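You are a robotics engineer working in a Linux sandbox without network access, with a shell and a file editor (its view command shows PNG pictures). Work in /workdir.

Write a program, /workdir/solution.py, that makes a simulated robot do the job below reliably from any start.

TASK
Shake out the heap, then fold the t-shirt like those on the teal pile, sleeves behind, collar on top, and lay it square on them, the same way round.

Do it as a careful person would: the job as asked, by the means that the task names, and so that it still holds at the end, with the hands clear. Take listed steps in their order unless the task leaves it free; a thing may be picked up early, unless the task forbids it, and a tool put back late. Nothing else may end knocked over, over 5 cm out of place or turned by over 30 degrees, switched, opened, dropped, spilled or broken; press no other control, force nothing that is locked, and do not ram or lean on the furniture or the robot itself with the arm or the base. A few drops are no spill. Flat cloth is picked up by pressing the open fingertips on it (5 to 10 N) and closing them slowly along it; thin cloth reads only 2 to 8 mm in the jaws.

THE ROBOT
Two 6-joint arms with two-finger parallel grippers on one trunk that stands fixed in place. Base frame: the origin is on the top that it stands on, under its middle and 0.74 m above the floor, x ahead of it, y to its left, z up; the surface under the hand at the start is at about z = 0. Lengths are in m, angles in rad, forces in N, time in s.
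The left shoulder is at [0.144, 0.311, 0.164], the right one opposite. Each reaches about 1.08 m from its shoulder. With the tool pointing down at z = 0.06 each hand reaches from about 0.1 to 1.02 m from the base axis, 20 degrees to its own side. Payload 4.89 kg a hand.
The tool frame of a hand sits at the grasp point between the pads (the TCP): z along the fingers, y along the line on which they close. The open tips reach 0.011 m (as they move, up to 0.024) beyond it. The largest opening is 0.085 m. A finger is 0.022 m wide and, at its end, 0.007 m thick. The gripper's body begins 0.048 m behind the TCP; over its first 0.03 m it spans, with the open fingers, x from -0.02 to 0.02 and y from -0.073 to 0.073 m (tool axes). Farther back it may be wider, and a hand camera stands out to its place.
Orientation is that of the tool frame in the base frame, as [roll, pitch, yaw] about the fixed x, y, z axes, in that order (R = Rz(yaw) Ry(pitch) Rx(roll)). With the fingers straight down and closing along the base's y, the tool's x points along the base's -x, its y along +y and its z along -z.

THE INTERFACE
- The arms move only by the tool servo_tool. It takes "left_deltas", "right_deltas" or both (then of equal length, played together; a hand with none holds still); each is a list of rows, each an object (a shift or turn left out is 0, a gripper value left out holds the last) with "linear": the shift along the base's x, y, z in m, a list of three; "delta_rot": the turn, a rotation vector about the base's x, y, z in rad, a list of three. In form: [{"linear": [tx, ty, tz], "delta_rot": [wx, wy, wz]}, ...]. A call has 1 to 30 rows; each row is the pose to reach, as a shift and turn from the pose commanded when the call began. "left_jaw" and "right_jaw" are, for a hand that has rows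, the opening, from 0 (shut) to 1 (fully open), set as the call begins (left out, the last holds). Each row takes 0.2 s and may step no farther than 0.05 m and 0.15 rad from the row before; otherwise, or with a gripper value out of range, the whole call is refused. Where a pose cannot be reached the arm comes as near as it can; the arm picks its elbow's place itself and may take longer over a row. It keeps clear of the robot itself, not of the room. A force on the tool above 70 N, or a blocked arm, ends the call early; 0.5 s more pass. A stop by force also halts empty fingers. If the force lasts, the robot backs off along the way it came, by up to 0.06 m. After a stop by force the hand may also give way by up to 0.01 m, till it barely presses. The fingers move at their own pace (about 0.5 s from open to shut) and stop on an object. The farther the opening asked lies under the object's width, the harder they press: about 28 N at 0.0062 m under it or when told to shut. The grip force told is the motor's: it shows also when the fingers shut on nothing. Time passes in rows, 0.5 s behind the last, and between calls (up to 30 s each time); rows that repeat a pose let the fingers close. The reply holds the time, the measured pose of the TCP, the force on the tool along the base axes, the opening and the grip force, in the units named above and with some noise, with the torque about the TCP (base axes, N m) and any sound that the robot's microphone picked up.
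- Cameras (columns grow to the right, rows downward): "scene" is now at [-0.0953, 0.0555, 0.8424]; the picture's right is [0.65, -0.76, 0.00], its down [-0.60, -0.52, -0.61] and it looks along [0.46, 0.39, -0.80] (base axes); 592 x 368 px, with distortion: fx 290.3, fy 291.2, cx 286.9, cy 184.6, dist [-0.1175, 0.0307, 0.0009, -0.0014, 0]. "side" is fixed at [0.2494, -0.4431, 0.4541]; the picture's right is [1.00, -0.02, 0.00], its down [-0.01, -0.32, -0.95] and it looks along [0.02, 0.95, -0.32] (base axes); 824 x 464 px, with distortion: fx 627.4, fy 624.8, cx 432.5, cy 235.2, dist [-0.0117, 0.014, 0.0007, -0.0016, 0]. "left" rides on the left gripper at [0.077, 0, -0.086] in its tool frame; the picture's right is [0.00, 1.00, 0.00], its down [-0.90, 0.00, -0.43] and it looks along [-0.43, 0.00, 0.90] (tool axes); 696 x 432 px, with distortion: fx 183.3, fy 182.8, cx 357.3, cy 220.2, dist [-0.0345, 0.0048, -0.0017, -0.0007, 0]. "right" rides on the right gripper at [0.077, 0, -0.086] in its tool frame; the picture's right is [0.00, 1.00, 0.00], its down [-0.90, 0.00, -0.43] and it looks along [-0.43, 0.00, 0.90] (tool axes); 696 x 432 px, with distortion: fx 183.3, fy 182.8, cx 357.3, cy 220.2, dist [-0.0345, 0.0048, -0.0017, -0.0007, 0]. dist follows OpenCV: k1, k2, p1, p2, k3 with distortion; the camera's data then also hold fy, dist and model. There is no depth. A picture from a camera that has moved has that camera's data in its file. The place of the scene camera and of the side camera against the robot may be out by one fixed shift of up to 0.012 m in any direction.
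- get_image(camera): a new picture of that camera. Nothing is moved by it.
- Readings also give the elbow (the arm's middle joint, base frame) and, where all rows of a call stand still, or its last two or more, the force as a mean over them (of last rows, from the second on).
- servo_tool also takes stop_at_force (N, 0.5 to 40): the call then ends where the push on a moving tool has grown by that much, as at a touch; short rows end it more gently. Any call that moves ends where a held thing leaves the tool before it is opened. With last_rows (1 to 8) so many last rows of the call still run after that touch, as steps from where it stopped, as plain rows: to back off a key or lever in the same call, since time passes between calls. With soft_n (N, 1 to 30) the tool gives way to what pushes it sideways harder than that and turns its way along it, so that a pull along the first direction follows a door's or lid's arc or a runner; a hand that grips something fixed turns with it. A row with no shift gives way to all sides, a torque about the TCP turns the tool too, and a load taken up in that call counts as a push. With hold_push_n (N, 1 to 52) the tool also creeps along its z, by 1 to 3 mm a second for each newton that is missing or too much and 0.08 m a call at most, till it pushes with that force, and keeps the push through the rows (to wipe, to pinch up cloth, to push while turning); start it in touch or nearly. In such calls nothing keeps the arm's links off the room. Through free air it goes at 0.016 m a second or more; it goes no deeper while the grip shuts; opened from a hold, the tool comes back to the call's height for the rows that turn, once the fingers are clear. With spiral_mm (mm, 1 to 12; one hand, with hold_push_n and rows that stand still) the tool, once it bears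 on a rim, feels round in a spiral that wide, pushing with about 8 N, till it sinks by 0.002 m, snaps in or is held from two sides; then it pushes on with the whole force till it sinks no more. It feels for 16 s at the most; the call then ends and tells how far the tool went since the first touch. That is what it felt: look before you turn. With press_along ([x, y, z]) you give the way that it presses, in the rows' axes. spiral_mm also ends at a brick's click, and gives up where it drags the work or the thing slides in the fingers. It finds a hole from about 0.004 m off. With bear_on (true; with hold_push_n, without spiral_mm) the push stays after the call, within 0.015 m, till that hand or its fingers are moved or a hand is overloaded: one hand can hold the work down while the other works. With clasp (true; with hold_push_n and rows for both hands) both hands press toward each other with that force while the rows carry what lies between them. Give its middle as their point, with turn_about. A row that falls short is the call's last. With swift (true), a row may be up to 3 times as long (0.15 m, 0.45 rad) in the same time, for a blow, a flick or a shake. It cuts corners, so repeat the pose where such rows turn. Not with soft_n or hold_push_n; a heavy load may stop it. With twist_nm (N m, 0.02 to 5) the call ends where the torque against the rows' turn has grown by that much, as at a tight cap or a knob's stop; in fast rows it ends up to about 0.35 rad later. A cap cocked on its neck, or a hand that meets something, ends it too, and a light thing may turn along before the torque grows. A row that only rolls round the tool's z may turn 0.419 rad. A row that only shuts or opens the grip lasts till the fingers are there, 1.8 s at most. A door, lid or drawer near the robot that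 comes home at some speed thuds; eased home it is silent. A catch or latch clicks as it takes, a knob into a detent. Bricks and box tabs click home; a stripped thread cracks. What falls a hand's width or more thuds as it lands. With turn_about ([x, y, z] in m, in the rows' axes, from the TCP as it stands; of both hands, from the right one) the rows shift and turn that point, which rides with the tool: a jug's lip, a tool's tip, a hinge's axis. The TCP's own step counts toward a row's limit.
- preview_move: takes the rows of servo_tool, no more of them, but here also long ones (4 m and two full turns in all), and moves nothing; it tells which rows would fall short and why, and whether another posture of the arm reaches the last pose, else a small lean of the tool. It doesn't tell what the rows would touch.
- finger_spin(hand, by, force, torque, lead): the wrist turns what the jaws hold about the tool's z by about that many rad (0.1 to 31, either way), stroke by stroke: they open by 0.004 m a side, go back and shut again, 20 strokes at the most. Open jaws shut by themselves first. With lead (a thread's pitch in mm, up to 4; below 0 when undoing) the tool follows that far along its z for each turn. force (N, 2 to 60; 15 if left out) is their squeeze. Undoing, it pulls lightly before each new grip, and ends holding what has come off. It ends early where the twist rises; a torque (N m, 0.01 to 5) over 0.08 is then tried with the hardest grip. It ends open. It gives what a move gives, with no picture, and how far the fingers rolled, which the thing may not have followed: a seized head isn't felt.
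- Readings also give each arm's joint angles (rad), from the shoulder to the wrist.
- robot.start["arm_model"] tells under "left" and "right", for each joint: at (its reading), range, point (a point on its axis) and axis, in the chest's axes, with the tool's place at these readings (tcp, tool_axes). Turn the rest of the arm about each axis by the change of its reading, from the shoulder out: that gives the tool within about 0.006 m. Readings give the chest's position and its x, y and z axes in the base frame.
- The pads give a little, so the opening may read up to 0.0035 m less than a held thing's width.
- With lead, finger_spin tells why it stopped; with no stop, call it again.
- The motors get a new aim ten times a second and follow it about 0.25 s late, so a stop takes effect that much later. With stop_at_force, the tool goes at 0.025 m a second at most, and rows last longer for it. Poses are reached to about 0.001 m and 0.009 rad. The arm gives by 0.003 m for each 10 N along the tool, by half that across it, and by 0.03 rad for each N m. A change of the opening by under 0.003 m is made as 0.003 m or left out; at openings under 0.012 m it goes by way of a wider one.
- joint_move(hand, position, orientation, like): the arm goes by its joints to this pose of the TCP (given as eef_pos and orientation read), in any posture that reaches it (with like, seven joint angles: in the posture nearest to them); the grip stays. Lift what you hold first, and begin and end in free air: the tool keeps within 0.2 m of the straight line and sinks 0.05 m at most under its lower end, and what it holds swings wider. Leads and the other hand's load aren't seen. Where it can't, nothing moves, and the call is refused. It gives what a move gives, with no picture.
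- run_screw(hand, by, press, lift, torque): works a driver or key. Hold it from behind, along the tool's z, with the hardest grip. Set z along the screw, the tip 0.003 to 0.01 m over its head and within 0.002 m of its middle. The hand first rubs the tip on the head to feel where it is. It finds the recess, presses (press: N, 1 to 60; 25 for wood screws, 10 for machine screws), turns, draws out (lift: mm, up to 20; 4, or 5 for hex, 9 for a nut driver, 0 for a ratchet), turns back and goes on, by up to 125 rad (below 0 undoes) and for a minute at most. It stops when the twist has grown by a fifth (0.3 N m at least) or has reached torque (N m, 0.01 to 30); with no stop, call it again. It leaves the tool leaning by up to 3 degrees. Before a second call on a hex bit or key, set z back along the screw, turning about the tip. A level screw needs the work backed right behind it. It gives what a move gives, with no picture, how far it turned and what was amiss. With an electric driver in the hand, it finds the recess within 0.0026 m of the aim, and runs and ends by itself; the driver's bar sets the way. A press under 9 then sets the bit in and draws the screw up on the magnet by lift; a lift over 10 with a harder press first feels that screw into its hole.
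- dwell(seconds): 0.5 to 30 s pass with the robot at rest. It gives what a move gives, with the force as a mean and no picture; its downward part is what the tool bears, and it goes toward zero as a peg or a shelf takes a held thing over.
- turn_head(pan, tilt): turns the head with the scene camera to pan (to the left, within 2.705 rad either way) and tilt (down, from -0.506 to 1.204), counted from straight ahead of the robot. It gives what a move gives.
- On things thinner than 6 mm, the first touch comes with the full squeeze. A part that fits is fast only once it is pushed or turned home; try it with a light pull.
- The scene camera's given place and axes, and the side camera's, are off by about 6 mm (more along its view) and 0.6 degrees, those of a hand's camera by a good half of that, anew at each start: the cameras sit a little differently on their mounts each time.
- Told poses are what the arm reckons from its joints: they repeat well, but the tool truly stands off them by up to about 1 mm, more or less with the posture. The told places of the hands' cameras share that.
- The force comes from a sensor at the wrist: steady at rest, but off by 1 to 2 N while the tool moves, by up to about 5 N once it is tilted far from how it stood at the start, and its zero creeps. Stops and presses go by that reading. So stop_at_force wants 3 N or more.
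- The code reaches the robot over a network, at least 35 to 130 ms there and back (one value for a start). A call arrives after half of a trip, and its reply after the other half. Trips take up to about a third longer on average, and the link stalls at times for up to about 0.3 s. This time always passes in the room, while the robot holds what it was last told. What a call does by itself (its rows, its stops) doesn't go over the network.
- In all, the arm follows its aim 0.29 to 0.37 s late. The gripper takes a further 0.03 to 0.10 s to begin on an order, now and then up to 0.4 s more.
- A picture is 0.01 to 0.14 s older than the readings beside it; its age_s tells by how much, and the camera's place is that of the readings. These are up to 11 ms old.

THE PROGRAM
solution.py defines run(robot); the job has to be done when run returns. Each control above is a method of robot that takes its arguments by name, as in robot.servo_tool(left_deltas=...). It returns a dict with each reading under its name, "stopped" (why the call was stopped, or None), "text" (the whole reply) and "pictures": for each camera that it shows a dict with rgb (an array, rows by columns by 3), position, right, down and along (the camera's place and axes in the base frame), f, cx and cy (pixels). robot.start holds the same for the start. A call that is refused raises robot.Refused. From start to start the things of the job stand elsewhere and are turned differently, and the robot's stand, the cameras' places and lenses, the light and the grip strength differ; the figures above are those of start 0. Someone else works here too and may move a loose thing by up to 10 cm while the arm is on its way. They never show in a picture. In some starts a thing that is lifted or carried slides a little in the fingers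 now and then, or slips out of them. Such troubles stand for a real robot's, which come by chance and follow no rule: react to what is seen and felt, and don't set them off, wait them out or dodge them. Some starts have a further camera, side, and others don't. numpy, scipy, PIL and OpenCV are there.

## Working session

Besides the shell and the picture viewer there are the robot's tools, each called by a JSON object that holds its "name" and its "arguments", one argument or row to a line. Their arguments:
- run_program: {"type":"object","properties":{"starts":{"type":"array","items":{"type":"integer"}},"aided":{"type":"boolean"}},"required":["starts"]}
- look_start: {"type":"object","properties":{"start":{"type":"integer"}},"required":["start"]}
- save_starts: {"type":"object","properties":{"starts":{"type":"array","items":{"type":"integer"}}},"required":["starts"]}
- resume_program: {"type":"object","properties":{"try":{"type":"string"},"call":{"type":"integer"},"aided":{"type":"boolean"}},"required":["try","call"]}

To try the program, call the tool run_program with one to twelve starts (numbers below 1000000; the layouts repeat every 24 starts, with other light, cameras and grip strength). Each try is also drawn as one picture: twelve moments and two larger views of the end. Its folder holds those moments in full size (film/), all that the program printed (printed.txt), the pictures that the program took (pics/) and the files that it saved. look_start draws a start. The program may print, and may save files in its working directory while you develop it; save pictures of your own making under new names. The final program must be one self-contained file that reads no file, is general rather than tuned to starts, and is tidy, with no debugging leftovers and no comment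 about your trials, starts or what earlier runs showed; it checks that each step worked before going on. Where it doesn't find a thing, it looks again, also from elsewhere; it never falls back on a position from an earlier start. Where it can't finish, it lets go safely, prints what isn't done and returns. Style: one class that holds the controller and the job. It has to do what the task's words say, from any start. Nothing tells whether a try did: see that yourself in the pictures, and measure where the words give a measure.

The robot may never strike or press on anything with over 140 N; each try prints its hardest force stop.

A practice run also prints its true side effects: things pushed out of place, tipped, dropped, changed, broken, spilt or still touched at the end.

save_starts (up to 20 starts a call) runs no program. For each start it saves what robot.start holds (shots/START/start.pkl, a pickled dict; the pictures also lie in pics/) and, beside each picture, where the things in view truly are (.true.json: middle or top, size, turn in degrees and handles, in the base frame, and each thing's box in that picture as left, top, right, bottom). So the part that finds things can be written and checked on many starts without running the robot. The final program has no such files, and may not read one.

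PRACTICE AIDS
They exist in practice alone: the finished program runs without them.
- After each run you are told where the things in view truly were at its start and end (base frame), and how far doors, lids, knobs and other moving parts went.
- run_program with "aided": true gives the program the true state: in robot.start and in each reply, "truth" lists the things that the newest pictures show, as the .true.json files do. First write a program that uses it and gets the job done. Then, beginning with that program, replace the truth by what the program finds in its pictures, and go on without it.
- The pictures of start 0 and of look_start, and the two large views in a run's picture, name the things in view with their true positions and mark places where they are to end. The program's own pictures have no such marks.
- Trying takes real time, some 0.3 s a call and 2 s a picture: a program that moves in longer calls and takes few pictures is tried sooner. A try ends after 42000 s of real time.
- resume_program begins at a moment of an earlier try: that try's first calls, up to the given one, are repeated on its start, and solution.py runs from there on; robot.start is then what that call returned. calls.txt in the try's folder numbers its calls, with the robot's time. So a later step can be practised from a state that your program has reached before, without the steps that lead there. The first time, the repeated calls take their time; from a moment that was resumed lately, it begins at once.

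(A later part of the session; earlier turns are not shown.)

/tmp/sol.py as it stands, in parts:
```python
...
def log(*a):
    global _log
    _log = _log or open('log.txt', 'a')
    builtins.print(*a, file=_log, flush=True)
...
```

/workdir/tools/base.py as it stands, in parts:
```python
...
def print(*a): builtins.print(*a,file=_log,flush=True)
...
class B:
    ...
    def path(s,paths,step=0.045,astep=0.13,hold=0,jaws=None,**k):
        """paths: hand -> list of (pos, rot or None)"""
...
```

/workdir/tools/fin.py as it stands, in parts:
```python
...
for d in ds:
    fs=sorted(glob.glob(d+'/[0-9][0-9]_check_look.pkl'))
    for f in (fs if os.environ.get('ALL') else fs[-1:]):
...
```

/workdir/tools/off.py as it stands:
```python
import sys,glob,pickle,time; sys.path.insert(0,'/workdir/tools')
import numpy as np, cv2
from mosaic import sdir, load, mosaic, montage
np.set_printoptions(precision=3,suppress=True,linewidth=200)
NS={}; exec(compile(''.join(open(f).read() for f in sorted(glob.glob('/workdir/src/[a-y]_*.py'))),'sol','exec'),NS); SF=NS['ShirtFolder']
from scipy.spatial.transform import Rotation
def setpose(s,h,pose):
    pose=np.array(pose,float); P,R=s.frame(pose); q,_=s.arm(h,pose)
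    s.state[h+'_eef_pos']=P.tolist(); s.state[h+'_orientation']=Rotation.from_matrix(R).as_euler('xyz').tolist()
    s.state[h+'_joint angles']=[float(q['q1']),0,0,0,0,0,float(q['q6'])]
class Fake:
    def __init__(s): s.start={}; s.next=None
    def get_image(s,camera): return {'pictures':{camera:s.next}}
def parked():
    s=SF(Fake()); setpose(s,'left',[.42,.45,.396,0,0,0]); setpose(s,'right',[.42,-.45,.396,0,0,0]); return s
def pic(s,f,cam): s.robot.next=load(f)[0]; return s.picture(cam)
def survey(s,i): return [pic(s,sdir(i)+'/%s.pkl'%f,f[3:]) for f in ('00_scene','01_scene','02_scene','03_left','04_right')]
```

```bash
cd /workdir && ls runs/046_start1225 | tr '\n' ' ' | cut -c1-3000; echo; grep -E "^(CHECK|BRUSH|FAIL)" runs/046_start1224/log.txt | cut -c1-250
```

```text
00_survey_scene.pkl 01_survey_scene.pkl 02_survey_scene.pkl 03_survey_look.pkl 04_survey_look.pkl 05_survey_look.pkl 06_survey_look.pkl 07_survey_look.pkl 08_survey_look.pkl 09_survey_look.pkl 10_survey_look.pkl 11_spread_out_look.pkl 12_shake_out_scene.pkl 13_spread_out_look.pkl 14_spread_out_look.pkl 15_turn_over_scene.pkl 16_spread_out_look.pkl 17_spread_out_look.pkl 18_fold_side_scene.pkl 19_fold_side_scene.pkl 20_fold_side_look.pkl 21_fold_side_scene.pkl 22_fold_side_scene.pkl 23_halve_look.pkl 24_halve_look.pkl 25_halve_scene.pkl 26_stack_look.pkl 27_stack_look.pkl 28_stack_scene.pkl 29_stack_hangsi.pkl 30_stack_hangsc.pkl 31_stack_downsi.pkl 32_stack_downsc.pkl 33_stack_downle.pkl 34_stack_downri.pkl 35_check_look.pkl 36_check_endsi.pkl 37_check_endsc.pkl 38_check_look.pkl 39_check_endsi.pkl 40_check_endsc.pkl 41_check_look.pkl 42_check_endsi.pkl 43_check_endsc.pkl 44_check_look.pkl 45_check_endsi.pkl 46_check_endsc.pkl 47_shake_out_scene.pkl 48_spread_out_look.pkl 49_shake_out_scene.pkl 50_spread_out_look.pkl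 51_shake_out_scene.pkl 52_spread_out_look.pkl 53_turn_over_scene.pkl 54_spread_out_look.pkl 55_spread_out_look.pkl 56_turn_over_scene.pkl 57_spread_out_look.pkl 58_spread_out_look.pkl 59_turn_over_scene.pkl 60_spread_out_look.pkl 61_spread_out_look.pkl 62_turn_over_scene.pkl 63_spread_out_look.pkl 64_spread_out_look.pkl 65_turn_over_scene.pkl 66_spread_out_look.pkl 67_spread_out_look.pkl 68_turn_over_scene.pkl 69_spread_out_look.pkl 70_spread_out_look.pkl 71_fold_side_scene.pkl 72_fold_side_scene.pkl 73_fold_side_look.pkl 74_fold_side_look.pkl 75_fold_side_scene.pkl 76_fold_side_scene.pkl 77_halve_look.pkl 78_halve_look.pkl 79_halve_scene.pkl 80_stack_look.pkl 81_stack_look.pkl 82_stack_scene.pkl 83_stack_hangsi.pkl 84_stack_hangsc.pkl 85_stack_downsi.pkl 86_stack_downsc.pkl 87_stack_downle.pkl 88_stack_downri.pkl 89_check_look.pkl 90_check_endsi.pkl 91_check_endsc.pkl 92_check_look.pkl 93_check_endsi.pkl 94_check_endsc.pkl 95_check_look.pkl 96_check_endsi.pkl 97_check_endsc.pkl calls.txt film film.png log.txt pics printed.txt solution.py state_000.st state_025.st state_058.st state_114.st state_162.st state_182.st state_203.st state_236.st state_257.st state_259.st state_261.st state_262.st state_300.st state_302.st state_345.st state_386.st state_419.st state_455.st state_491.st state_524.st state_561.st state_611.st state_635.st state_659.st state_688.st 

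CHECK 306.9 over 0.015 along [0.011 0.014 0.012 0.008 0.01 ] left [-0.001 -0.006 -0.003 -0.001 -0.001] scores [0.89  0.833 0.966 0.963 0.962] collar -0.000 middle -0.009
BRUSH (-0.07, 0) (-0.008, 0)
CHECK 319.0 over 0.017 along [0.009 0.01  0.009 0.006 0.008] left [-0.003 -0.008 -0.003 -0.003 -0.002] scores [0.892 0.873 0.951 0.969 0.943] collar -0.001 middle -0.011
BRUSH (0.055, np.float64(-0.005604997991890089)) (0, np.float64(0.016209995983780177))
CHECK 325.5 over 0.017 along [0.008 0.009 0.009 0.005 0.007] left [-0.002 -0.007 -0.002 -0.002 -0.001] scores [0.92  0.862 0.951 0.974 0.966] collar -0.000 middle -0.010
BRUSH (0.055, np.float64(-0.005044970961206886)) (0, np.float64(0.015089941922413773))
CHECK 336.1 over 0.010 along [0.01  0.01  0.012 0.007 0.01 ] left [ 0.002 -0.004  0.001  0.002  0.005] scores [0.894 0.872 0.953 0.966 0.964] collar 0.007 middle -0.002
FAIL injected
FAIL injected
CHECK 341.5 over 0.010 along [0.009 0.01  0.012 0.006 0.01 ] left [ 0.002 -0.004  0.001  0.002  0.005] scores [0.896 0.869 0.953 0.966 0.964] collar 0.006 middle -0.002
CHECK 642.3 over 0.022 along [0.025 0.026 0.026 0.02  0.026] left [0.002 0.001 0.004 0.    0.002] scores [0.86  0.951 0.947 0.958 0.956] collar 0.003 middle -0.008
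BRUSH (-0.07, 0) (-0.008, 0)
CHECK 653.3 over 0.022 along [0.021 0.021 0.021 0.018 0.021] left [ 0.002 -0.001  0.005  0.001  0.003] scores [0.871 0.929 0.939 0.978 0.954] collar 0.003 middle -0.008
CHECK 655.0 over 0.022 along [0.021 0.021 0.021 0.018 0.021] left [ 0.003 -0.     0.005  0.001  0.004] scores [0.87  0.931 0.937 0.977 0.955] collar 0.003 middle -0.008
CHECK 658.9 over 0.022 along [0.021 0.021 0.021 0.018 0.021] left [ 0.002 -0.001  0.005  0.001  0.003] scores [0.868 0.929 0.938 0.978 0.955] collar 0.003 middle -0.008
CHECK 662.8 over 0.022 along [0.021 0.021 0.021 0.018 0.021] left [ 0.002 -0.001  0.005  0.001  0.003] scores [0.871 0.93  0.94  0.978 0.954] collar 0.003 middle -0.008
```

```bash
cd /workdir && python3 - <<'EOF'
t=open('tools/fin.py').read()
t=t.replace("fs=sorted(glob.glob(d+'/[0-9][0-9]_check_look.pkl'))","""num=lambda f:int(os.path.basename(f).split('_')[0]); fs=sorted(glob.glob(d+'/*_check_look.pkl'),key=num)
    if os.environ.get('FIRST'): fs=[f for f in fs if num(f)<num(fs[0])+20]
    if os.environ.get('LATER'): fs=[f for f in fs if num(f)>num(fs[0])+20]""")
open('tools/fin.py','w').write(t)
EOF
FIRST=1 tools/py tools/fin.py 046; cp view/a.png view/b.png; LATER=1 tools/py tools/fin.py 046
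```

```text
1224 top 7 bot 3 L 0 R 5 cam h 0.38 off 0.00
1225 top 7 bot 4 L -2 R 3 cam h 0.38 off 0.00
1227 top 14 bot -4 L 0 R 7 cam h 0.38 off 0.00
1228 top 14 bot -4 L 4 R -3 cam h 0.37 off 0.00
1229 top 7 bot 2 L -5 R -0 cam h 0.38 off 0.00
1231 top -0 bot -1 L 0 R 4 cam h 0.38 off 0.00
1233 top -6 bot 2 L 6 R 8 cam h 0.39 off 0.00
1237 top 17 bot -12 L 27 R -7 cam h 0.37 off 0.01
1239 top -0 bot 3 L 2 R -3 cam h 0.38 off 0.00
1242 top -1 bot 9 L -5 R 7 cam h 0.38 off 0.00
1244 top 13 bot -4 L 6 R 4 cam h 0.38 off 0.00
1246 top 14 bot -2 L -3 R 0 cam h 0.38 off 0.00
1224 top 8 bot 2 L 0 R 18 cam h 0.38 off 0.00
1225 top -8 bot 10 L 6 R -1 cam h 0.38 off 0.00
1227 top 1 bot 3 L 7 R -2 cam h 0.38 off 0.00
1228 top 3 bot 4 L 12 R -6 cam h 0.38 off 0.00
1229 top 10 bot -1 L -5 R 2 cam h 0.38 off 0.00
1231 top -6 bot -1 L -2 R 8 cam h 0.38 off 0.00
1237 top 7 bot 8 L 6 R 3 cam h 0.38 off 0.00
1242 top -4 bot 8 L -2 R 14 cam h 0.38 off 0.00
1244 top 5 bot 2 L -4 R 9 cam h 0.38 off 0.00
1246 top 10 bot -1 L -4 R -7 cam h 0.37 off 0.00
```

View /workdir/view/b.png

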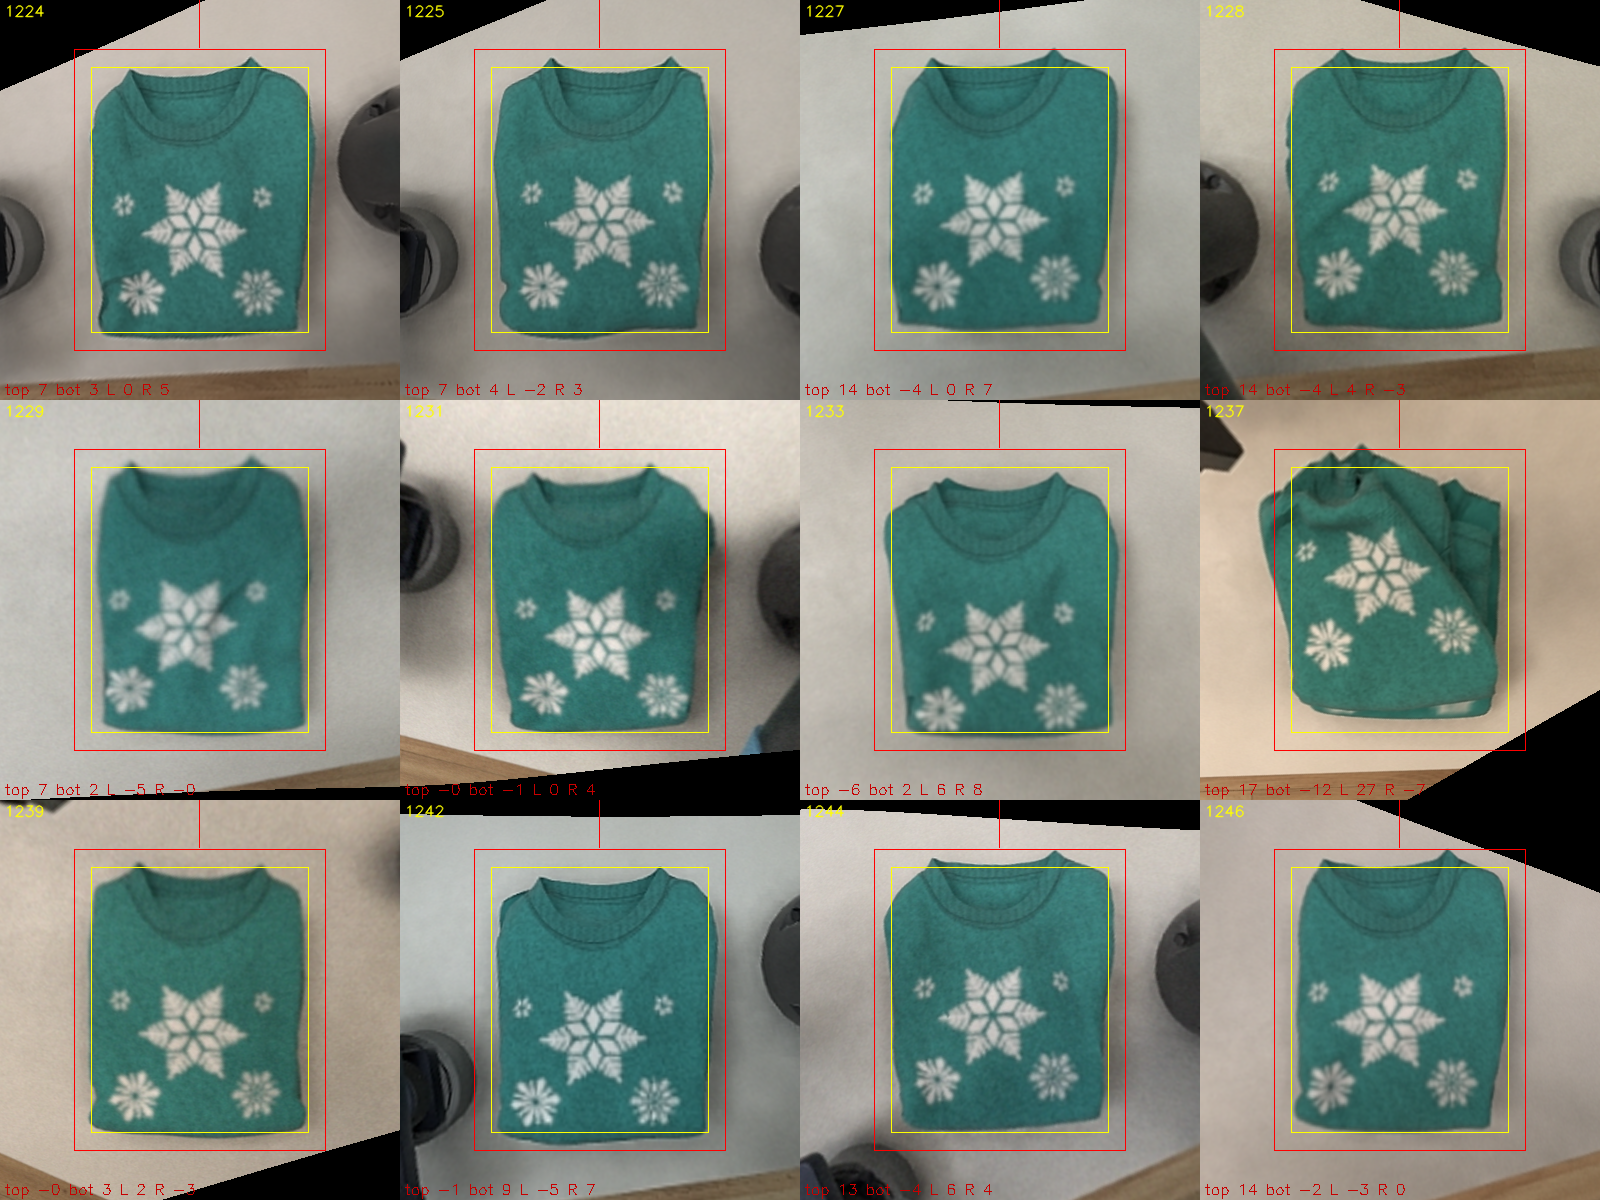

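View /workdir/view/a.png

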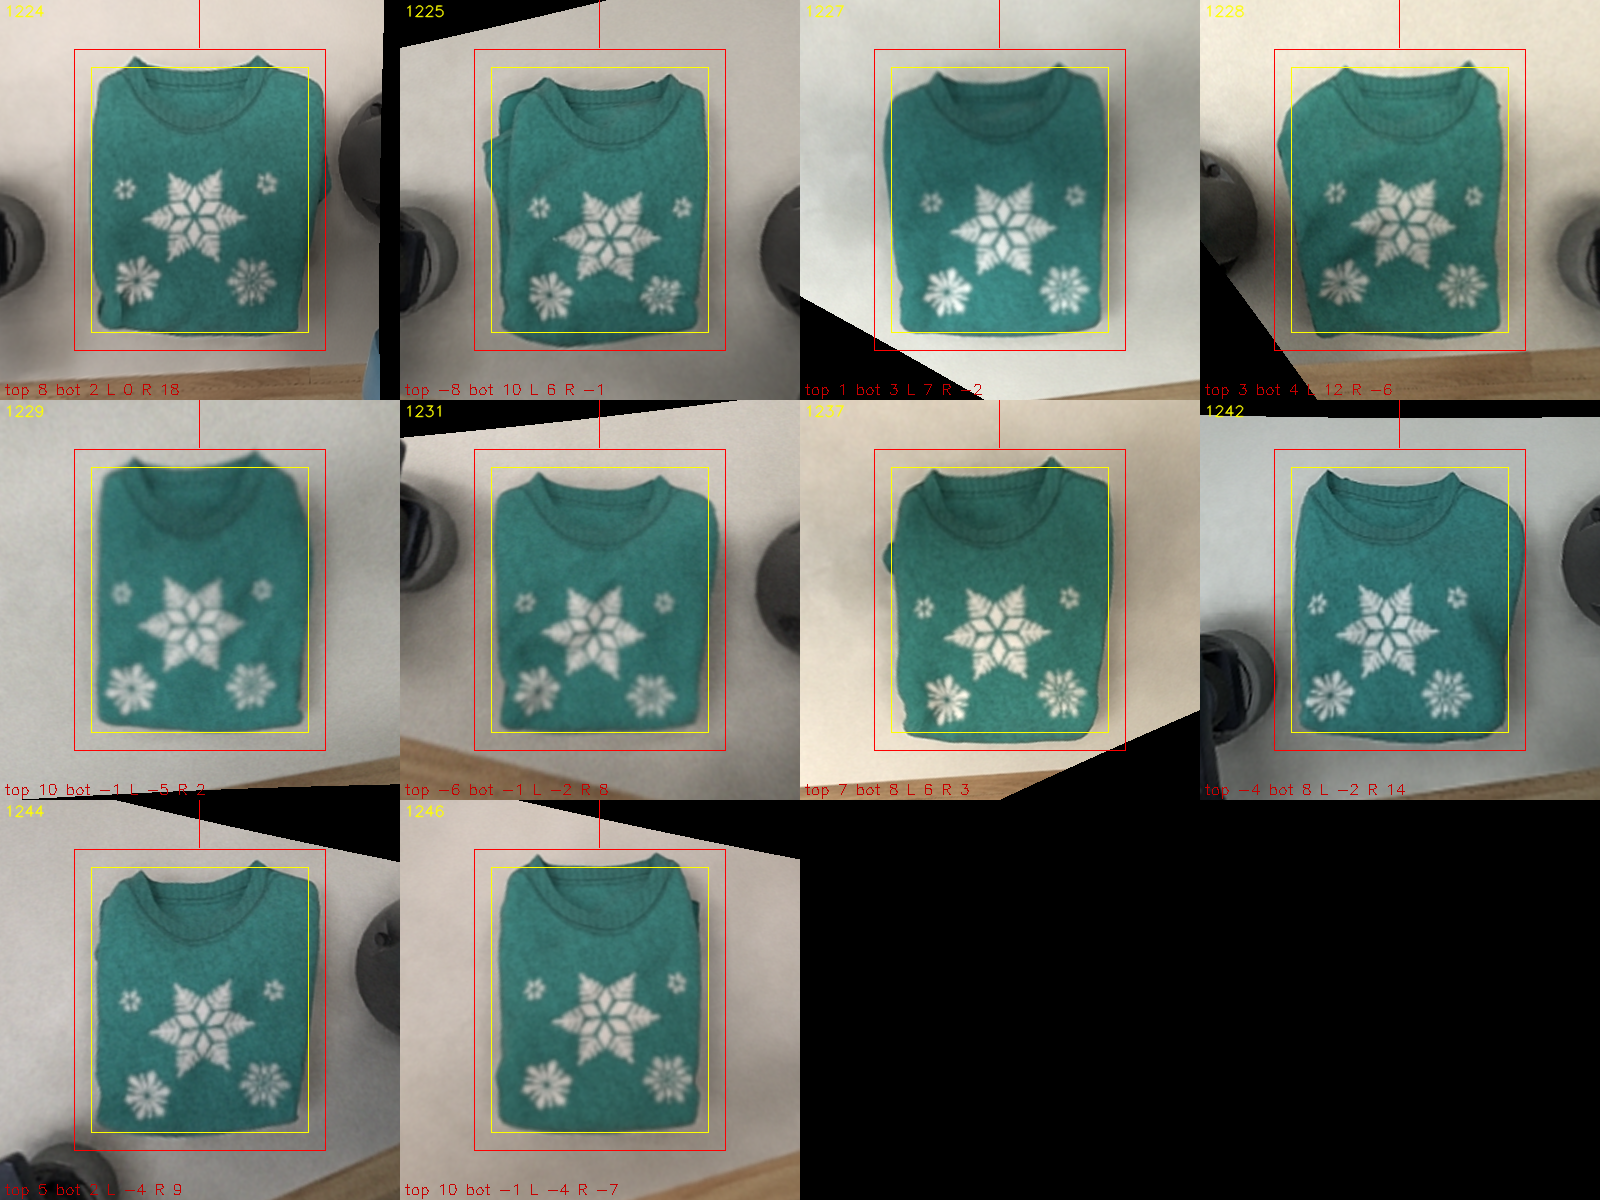

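```bash
cd /workdir && M=spread tools/py tools/seq.py 046 1233,1239 266 6; for n in 1233 1239; do grep -E "^(HEM|AMISS|FLAT|STAGE|PLACE|PLAN [a-z]|STEP take)" runs/046_start$n/log.txt | sed 's/np.float64//g;s/array//' | cut -c1-130; done
```

```text
PLACE [ 0.34 -0.23] -1.27 cpu 489
STEP take_off 24.5 ()
HEM [0.778 0.622] print 0.0001 cut 0.00 area 0.030 length 0.175
STAGE [ 0.28 -0.26] 0.92 cpu 8
PLAN shake_out cost 2.3 apart 0.013
HEM [0.898 0.99 ] print 0.0020 cut 0.05 area 0.097 length 0.300
PLAN turn_over cost 2.1 apart 0.021
HEM [-1.262  0.991] print 0.0001 cut 0.00 area 0.139 length 0.440
FLAT (([ 0.333, -0.219]), (-1.2342646610104797), (0.4351134402993575))
AMISS ((0.0), (0.23726768428389058))
FLAT (([ 0.333, -0.219]), (-1.2342646610104797), (0.4351134402993575))
PLAN fold_side cost 0.4 apart 0.034
PLAN fold_side cost 2.3 apart 0.005
PLAN halve cost 5.6 apart 0.015
PLAN stack cost 5.7 apart 0.014
STEP take_off 252.1 ()
STAGE [ 0.36 -0.24] 1.53 cpu 26
PLAN shake_out cost 4.8 apart 0.008
HEM [0.338 0.841] print 0.0037 cut 0.00 area 0.084 length 0.287
STAGE [ 0.28 -0.26] 0.92 cpu 6
PLAN shake_out cost 1.4 apart 0.011
HEM [1.978 0.795] print 0.0012 cut 0.10 area 0.084 length 0.412
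STAGE [ 0.36 -0.24] 1.57 cpu 7
PLAN shake_out cost 3.3 apart 0.017
HEM [-1.622  0.917] print 0.0001 cut 0.00 area 0.114 length 0.390
FLAT (([ 0.328, -0.271]), (-1.580047730142905), (0.37755623298434304))
AMISS ((0.0016279999999999999), (0.23150671797864758))
STAGE [ 0.33 -0.24] 1.57 cpu 43
PLAN turn_over cost 13.6 apart 0.003
HEM [-1.422  0.919] print 0.0048 cut 0.00 area 0.113 length 0.437
PLAN turn_over cost 12.5 apart 0.004
HEM [-1.222  0.928] print 0.0002 cut 0.00 area 0.113 length 0.414
FLAT (([ 0.373, -0.27 ]), (-1.4168190095219033), (0.4223312152706902))
AMISS ((0.0133), (0.16847417237991377))
STAGE [ 0.24 -0.2 ] 2.44 cpu 36
PLAN turn_over cost 7.9 apart 0.025
HEM [-0.782  0.986] print 0.0044 cut 0.02 area 0.109 length 0.363
PLAN turn_over cost 9.2 apart 0.018
HEM [-1.182  0.977] print 0.0002 cut 0.00 area 0.129 length 0.438
FLAT (([ 0.326, -0.228]), (-1.2022221202805405), (0.4290219270535193))
AMISS ((0.0), (0.179887031489982))
STAGE [ 0.24 -0.2 ] 2.44 cpu 41
PLAN turn_over cost 5.4 apart 0.014
HEM [2.458 1.   ] print 0.0051 cut 0.00 area 0.142 length 0.440
PLAN turn_over cost 2.7 apart 0.030
HEM [-1.262  0.995] print 0.0001 cut 0.00 area 0.134 length 0.439
FLAT (([ 0.334, -0.219]), (-1.261566526085809), (0.43115095817677207))
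AMISS ((7.599999999999999e-05), (0.17344306234226792))
STAGE [ 0.22 -0.24] 0.92 cpu 10
PLAN shake_out cost 2.8 apart 0.014
HEM [1.138 0.85 ] print 0.0013 cut 0.00 area 0.093 length 0.345
PLACE [ 0.51 -0.26] -1.57 cpu 559
STEP take_off 23.5 ()
HEM [1.258 0.626] print 0.0001 cut 0.00 area 0.030 length 0.167
STAGE [ 0.5  -0.26] 1.31 cpu 6
PLAN shake_out cost 1.0 apart 0.024
HEM [1.378 0.992] print 0.0023 cut 0.00 area 0.100 length 0.329
PLAN turn_over cost 1.1 apart 0.025
HEM [-1.542  1.004] print 0.0002 cut 0.00 area 0.143 length 0.434
FLAT (([ 0.503, -0.26 ]), (-1.531651568630035), (0.4288663662414062))
AMISS ((0.0), (0.2413883845606632))
FLAT (([ 0.503, -0.26 ]), (-1.531651568630035), (0.4288663662414062))
PLAN fold_side cost 0.1 apart 0.112
PLAN fold_side cost 0.1 apart 0.056
PLAN halve cost 5.3 apart 0.018
PLAN stack cost 2.2 apart 0.022
STEP take_off 246.9 ()
STAGE [ 0.48 -0.28] 1.18 cpu 7
PLAN shake_out cost 1.9 apart 0.019
HEM [1.098 0.807] print 0.0048 cut 0.00 area 0.094 length 0.423
STAGE [ 0.48 -0.28] 1.18 cpu 6
PLAN shake_out cost 1.1 apart 0.026
HEM [-1.862  0.947] print 0.0002 cut 0.00 area 0.119 length 0.380
FLAT (([ 0.475, -0.317]), (-1.8198889352216652), (0.37581700031897347))
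AMISS ((0.002284), (0.23211454491918154))
STAGE [ 0.48 -0.26] 1.18 cpu 46
PLAN turn_over cost 9.6 apart 0.001
HEM [1.058 0.971] print 0.0050 cut 0.00 area 0.121 length 0.407
PLAN turn_over cost 1.0 apart 0.021
HEM [-1.622  0.957] print 0.0001 cut 0.00 area 0.119 length 0.406
FLAT (([ 0.53 , -0.296]), (-1.6907861426584554), (0.38715311696581023))
AMISS ((0.001344), (0.20941914328246555))
STAGE [ 0.48 -0.22] 0.92 cpu 34
PLAN turn_over cost 7.6 apart 0.000
HEM [0.978 0.969] print 0.0053 cut 0.00 area 0.123 length 0.392
PLAN turn_over cost 0.9 apart 0.031
HEM [-1.502  0.983] print 0.0001 cut 0.00 area 0.131 length 0.420
FLAT (([ 0.501, -0.3  ]), (-1.5129276746761156), (0.4067224881736953))
AMISS ((0.0), (0.22079524841911638))
STAGE [ 0.54 -0.26] 0.83 cpu 49
PLAN turn_over cost 14.6 apart 0.017
HEM [0.818 0.986] print 0.0051 cut 0.00 area 0.133 length 0.414
PLAN turn_over cost 1.2 apart 0.027
HEM [-1.502  0.983] print 0.0001 cut 0.00 area 0.136 length 0.429
FLAT (([ 0.495, -0.3  ]), (-1.4338520428750035), (0.4232597173842506))
AMISS ((0.0), (0.2206994016359058))
STAGE [ 0.54 -0.2 ] 0.79 cpu 6
PLAN shake_out cost 1.7 apart 0.031
HEM [1.018 0.847] print 0.0002 cut 0.00 area 0.084 length 0.297
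STAGE [ 0.5  -0.26] 1.31 cpu 6
PLAN shake_out cost 0.9 apart 0.026
HEM [1.458 0.99 ] print 0.0001 cut 0.04 area 0.093 length 0.303
PLAN turn_over cost 1.1 apart 0.030
HEM [-1.582  1.004] print 0.0050 cut 0.00 area 0.134 length 0.424
PLAN turn_over cost 19.3 apart 0.022
HEM [-1.262  0.867] print 0.0001 cut 0.01 area 0.107 length 0.358
STAGE [ 0.54 -0.22] 0.92 cpu 7
PLAN shake_out cost 1.8 apart 0.026
HEM [-0.142  0.9  ] print 0.0001 cut 0.00 area 0.102 length 0.431
```

View /workdir/view/a.png

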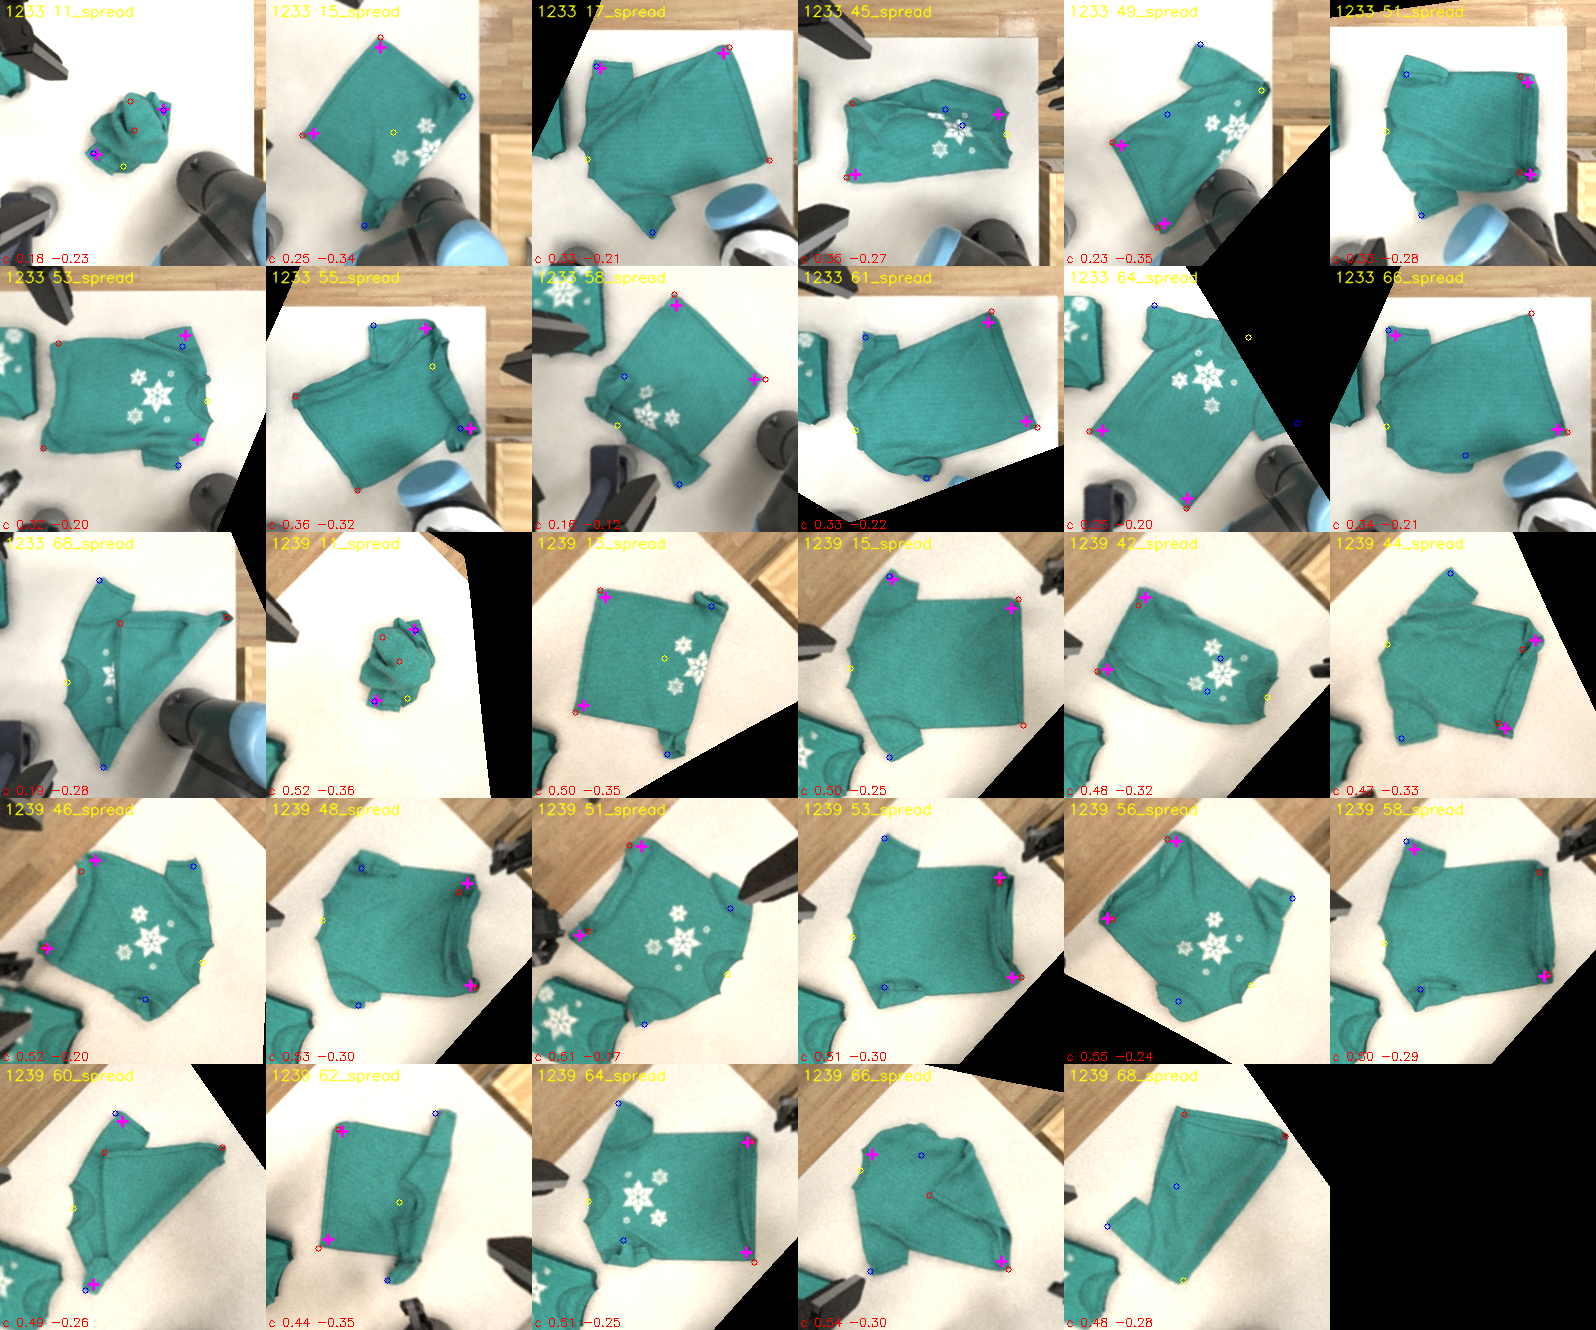

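```bash
cd /workdir && M=spread tools/py tools/seq.py 046 1224,1225,1237,1244 228 7; O=b M=spread tools/py tools/seq.py 046 1227,1228,1229,1231,1242,1246 200 8
```

```text
(no output)
```

View /workdir/view/a.png

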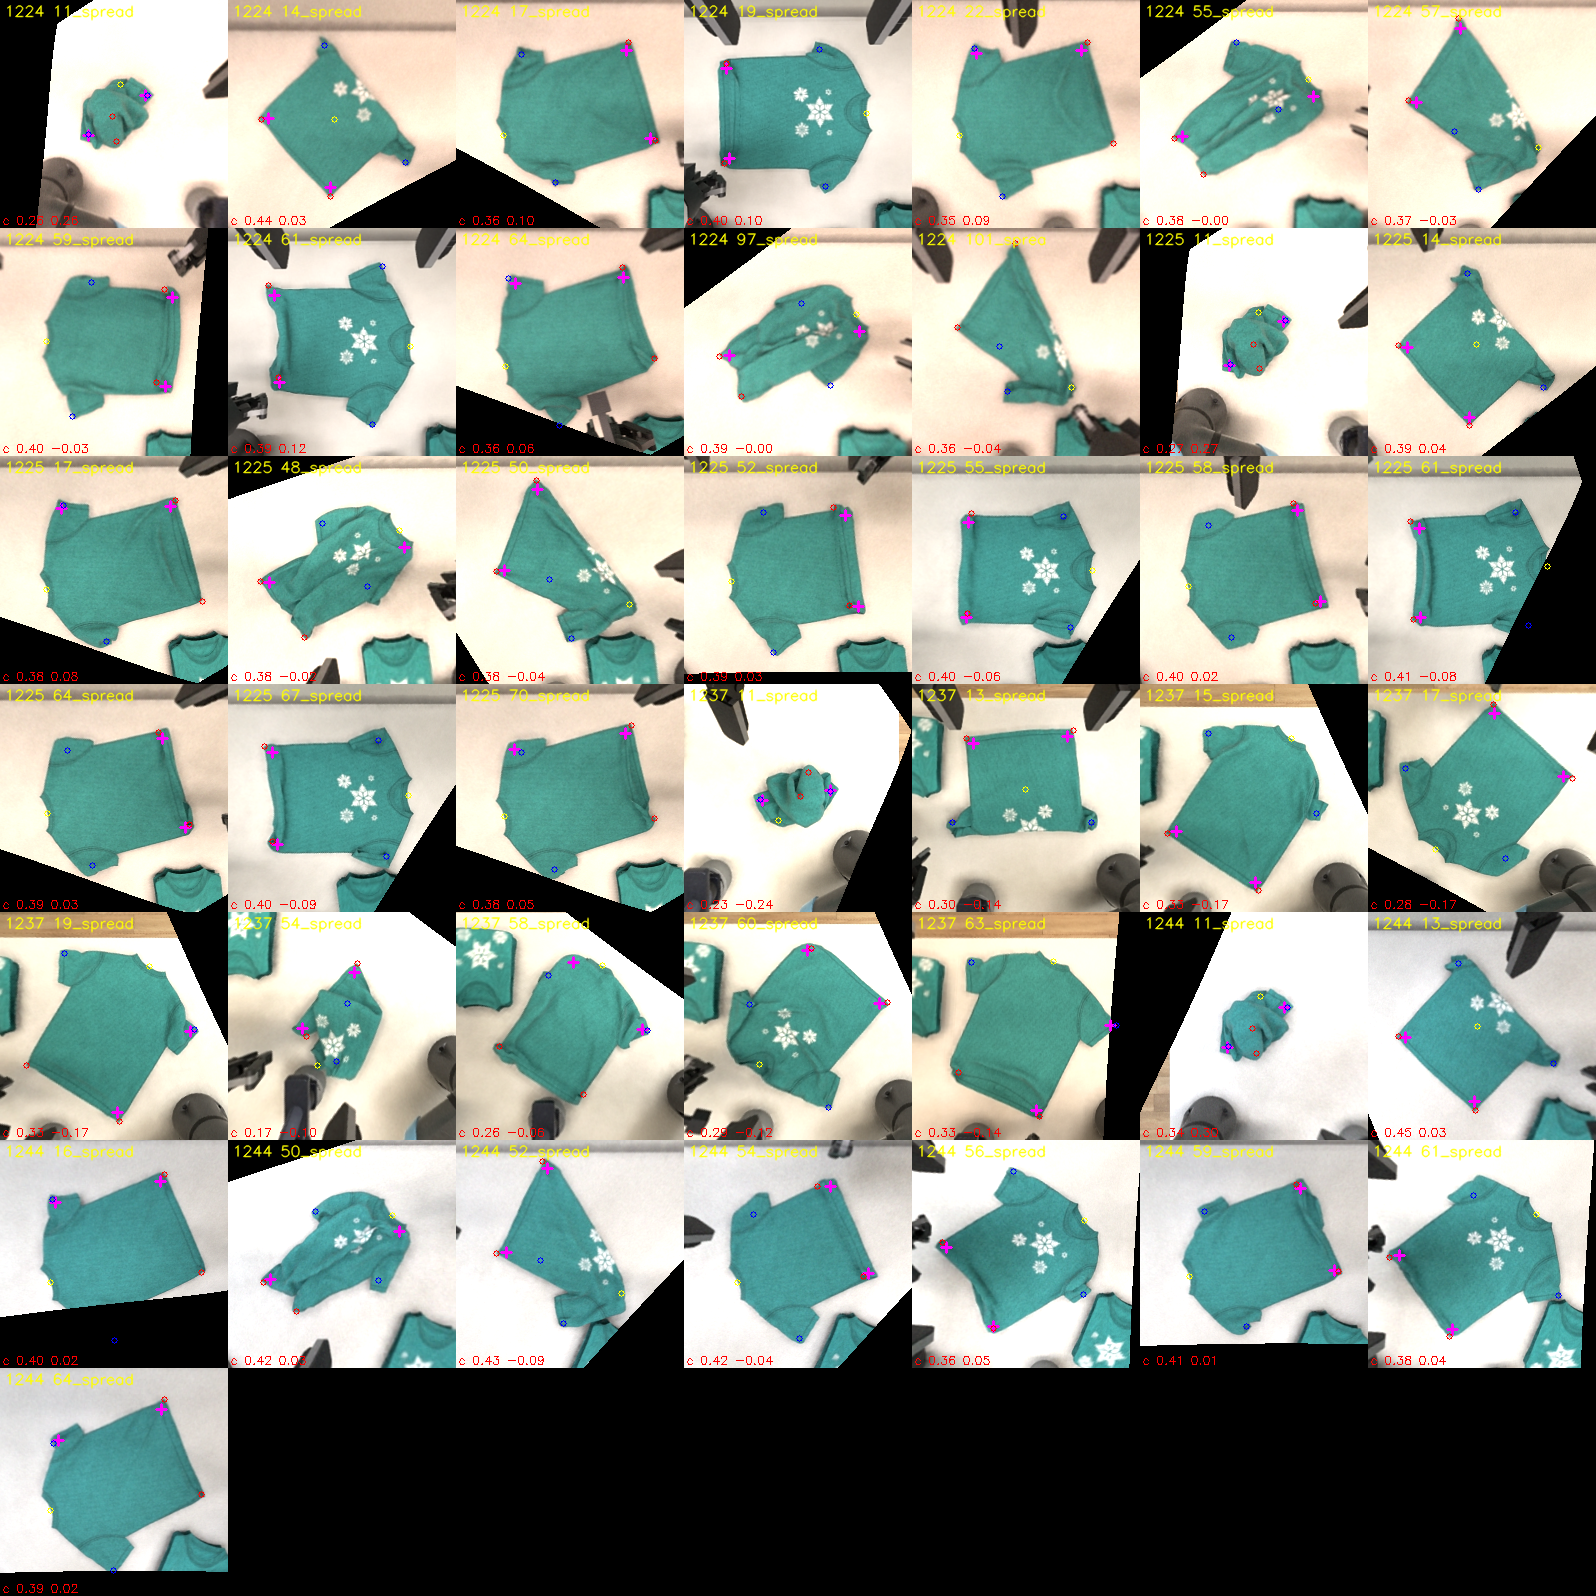

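View /workdir/view/b.png

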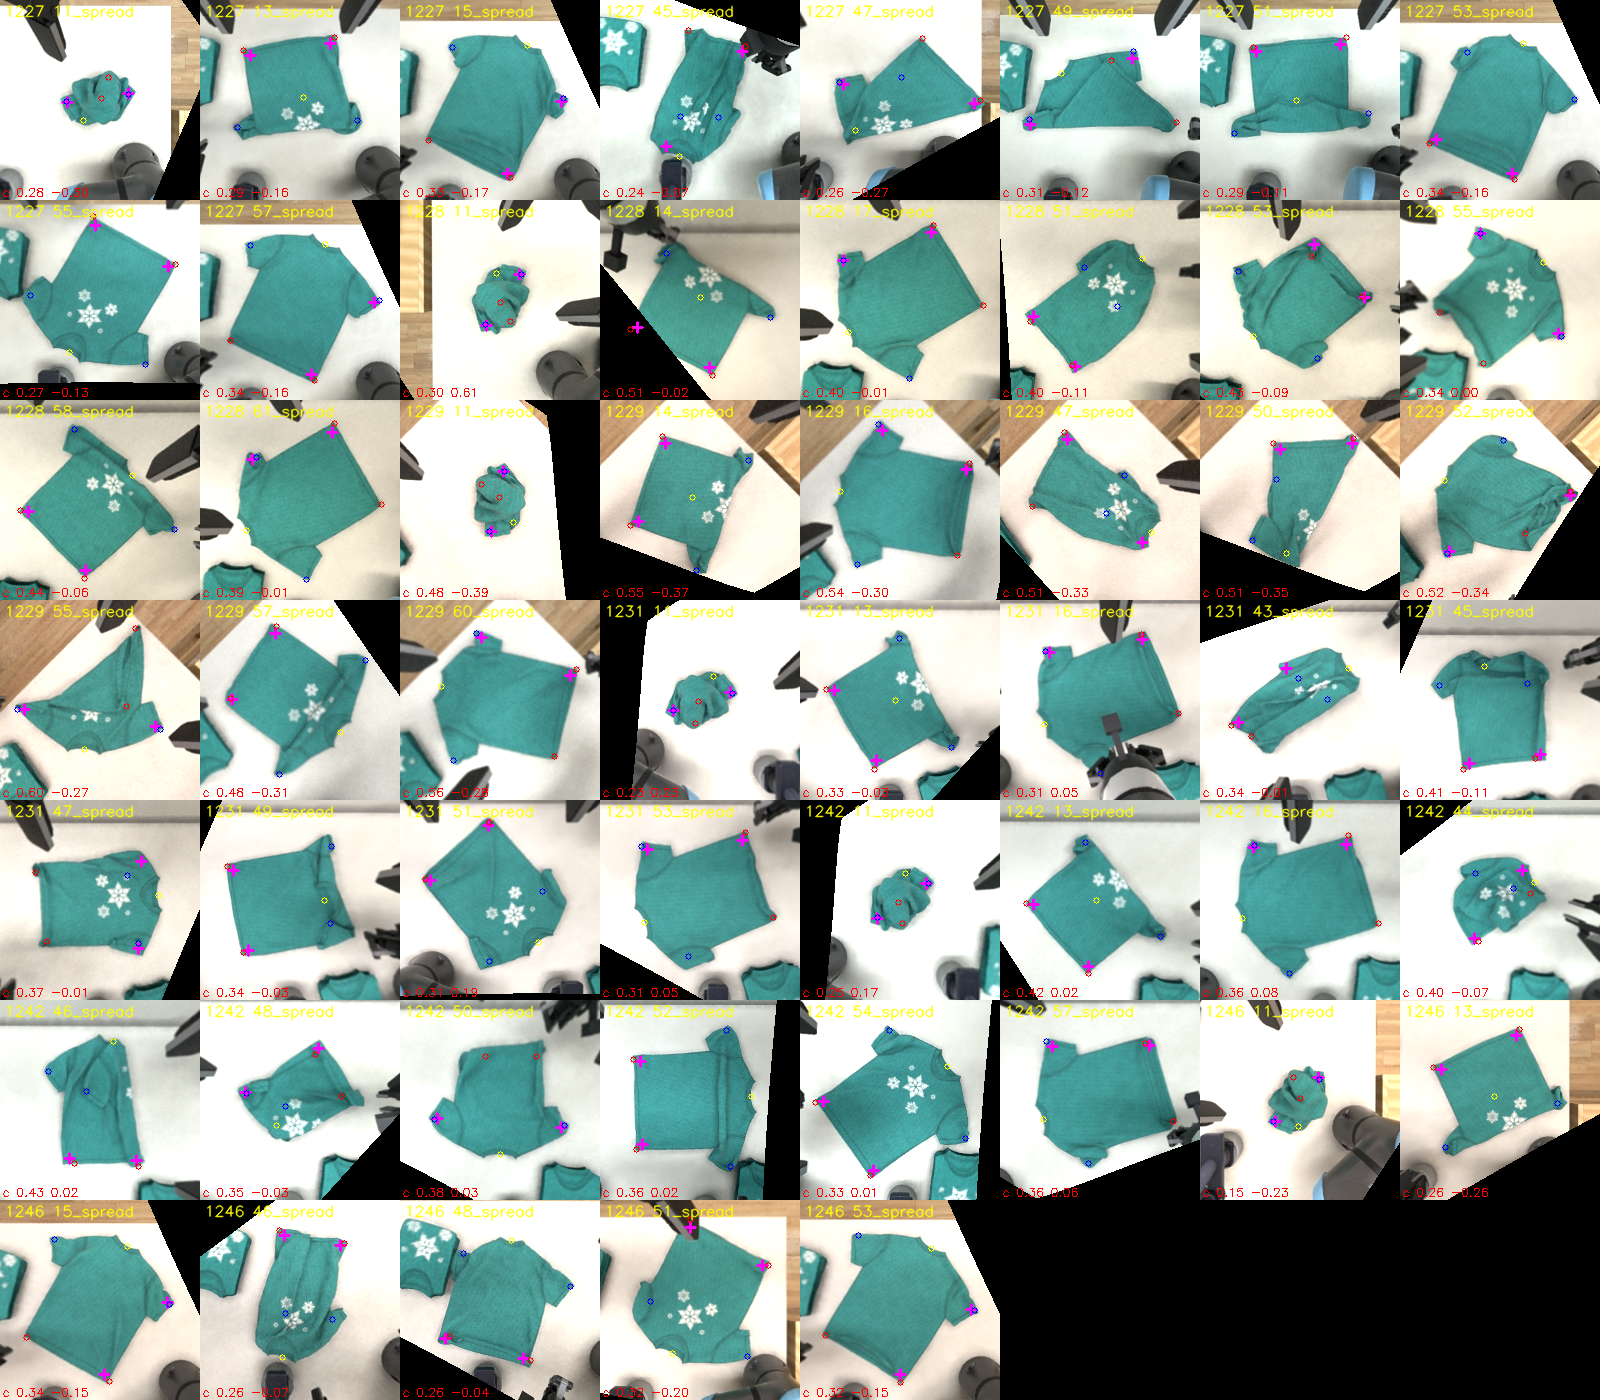

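```bash
cd /workdir && cat > tools/tz.py <<'EOF'
import glob,sys
for d in sorted(glob.glob('/workdir/runs/%s_*'%sys.argv[1])):
    out=[];T=None
    for l in open(d+'/log.txt'):
        if l.startswith('TRUTH'): T=([x for x in eval(l[6:]) if 'snow' in x['name']] or [T])[0]
        if l.startswith('CHECK'): out.append('%d'%(1000*T['top_z']-42))
        if l.startswith('BRUSH'): out.append('b')
        if l.startswith('BOX stack'): out.append(' | table %d:'%(1000*T['top_z']))
    print(d[-4:],*out)
print(T)
EOF
tools/py tools/tz.py 046; grep -h -A1 "^HEM" runs/046_*/log.txt | grep HEM | awk '{print $3,$(NF-2),$NF}' | sort -k3 | awk '$2>0.105' | tr '\n' ';'
```

```text
1224  | table 53: 45 b 40 b 40 b 37 37  | table 53: 45 b 38 38 38 38
1225  | table 45: 44 b 42 b 39 39  | table 57: 52 b 45 45
1227  | table 46: 44 b 39 39  | table 42: 41 b 39 39
1228  | table 43: 43 b 41 b 38 b 38 38  | table 46:  | table 46: 45 b 38 b 39 39
1229  | table 48: 39 b 38 b 37 37  | table 45: 41 b 41 b 37 37
1231  | table 47: 44 b 43 43  | table 47: 42 b 42 b 37 37
1233  | table 42: 39 b 36 36
1237  | table 45: 40 b 38 b 37 37 51  | table 49:  | table 49: 46 b 41 41
1239  | table 40: 38 b 37 37
1242  | table 50: 41 b 38 38  | table 51: 45 b 44 b 45 45
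1244  | table 47: 42 b 37 b 36 36 36  | table 49: 43 b 41 41
1246  | table 40: 43 b 41 b 39 39  | table 46: 44 b 36 b 37 37
{'name': 'snowflake t-shirt', 'centre': [0.399, 0.19, 0.055], 'corners': [[0.51, 0.242, 0.059], [0.293, 0.296, 0.044], [0.266, 0.151, 0.051], [0.457, 0.09, 0.059]], 'top_z': 0.079, 'own_corners': [[0.31, 0.179, 0.043], [0.329, 0.212, 0.049], [0.356, 0.155, 0.059], [0.404, 0.232, 0.064]], 'lies_open': 0.26, 'neck': [0.275, 0.228, 0.041]}
0.867] 0.107 0.358;0.986] 0.109 0.363;0.993] 0.125 0.370;0.9 0.116 0.375;0.947] 0.119 0.380;0.993] 0.116 0.383;0.911] 0.122 0.385;0.978] 0.121 0.386;0.903] 0.117 0.387;0.936] 0.118 0.388;0.954] 0.121 0.388;0.985] 0.124 0.388;0.917] 0.114 0.390;0.969] 0.123 0.392;0.907] 0.110 0.393;0.994] 0.123 0.393;0.987] 0.129 0.395;0.981] 0.118 0.397;0.99 0.121 0.397;1.002] 0.132 0.405;0.957] 0.119 0.406;0.971] 0.121 0.407;0.987] 0.123 0.407;0.928] 0.113 0.414;0.986] 0.133 0.414;0.925] 0.108 0.416;0.997] 0.131 0.416;0.973] 0.130 0.417;0.983] 0.131 0.420;0.959] 0.127 0.421;0.922] 0.132 0.423;0.985] 0.129 0.423;1.004] 0.134 0.424;0.983] 0.136 0.429;0.997] 0.137 0.429;0.986] 0.133 0.430;0.918] 0.112 0.431;0.99 0.139 0.431;0.991] 0.138 0.433;0.999] 0.139 0.434;1.004] 0.143 0.434;0.999] 0.144 0.435;1. 0.143 0.435;0.919] 0.113 0.437;0.969] 0.138 0.437;0.993] 0.141 0.437;0.977] 0.129 0.438;0.984] 0.138 0.438;0.987] 0.137 0.438;0.992] 0.143 0.438;0.994] 0.145 0.438;0.997] 0.142 0.438;1.001] 0.144 0.438;0.995] 0.134 0.439;0.995] 0.147 0.439;1.002] 0.142 0.439;0.964] 0.129 0.440;0.984] 0.139 0.440;0.989] 0.142 0.440;0.991] 0.139 0.440;0.993] 0.139 0.440;0.993] 0.147 0.440;0.997] 0.138 0.440;0.999] 0.136 0.440;1. 0.142 0.440;1.004] 0.141 0.440;0.994] 0.138 0.441;1. 0.146 0.441;0.996] 0.145 0.442;0.999] 0.142 0.443;1.002] 0.144 0.443;0.982] 0.143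 0.445;
```

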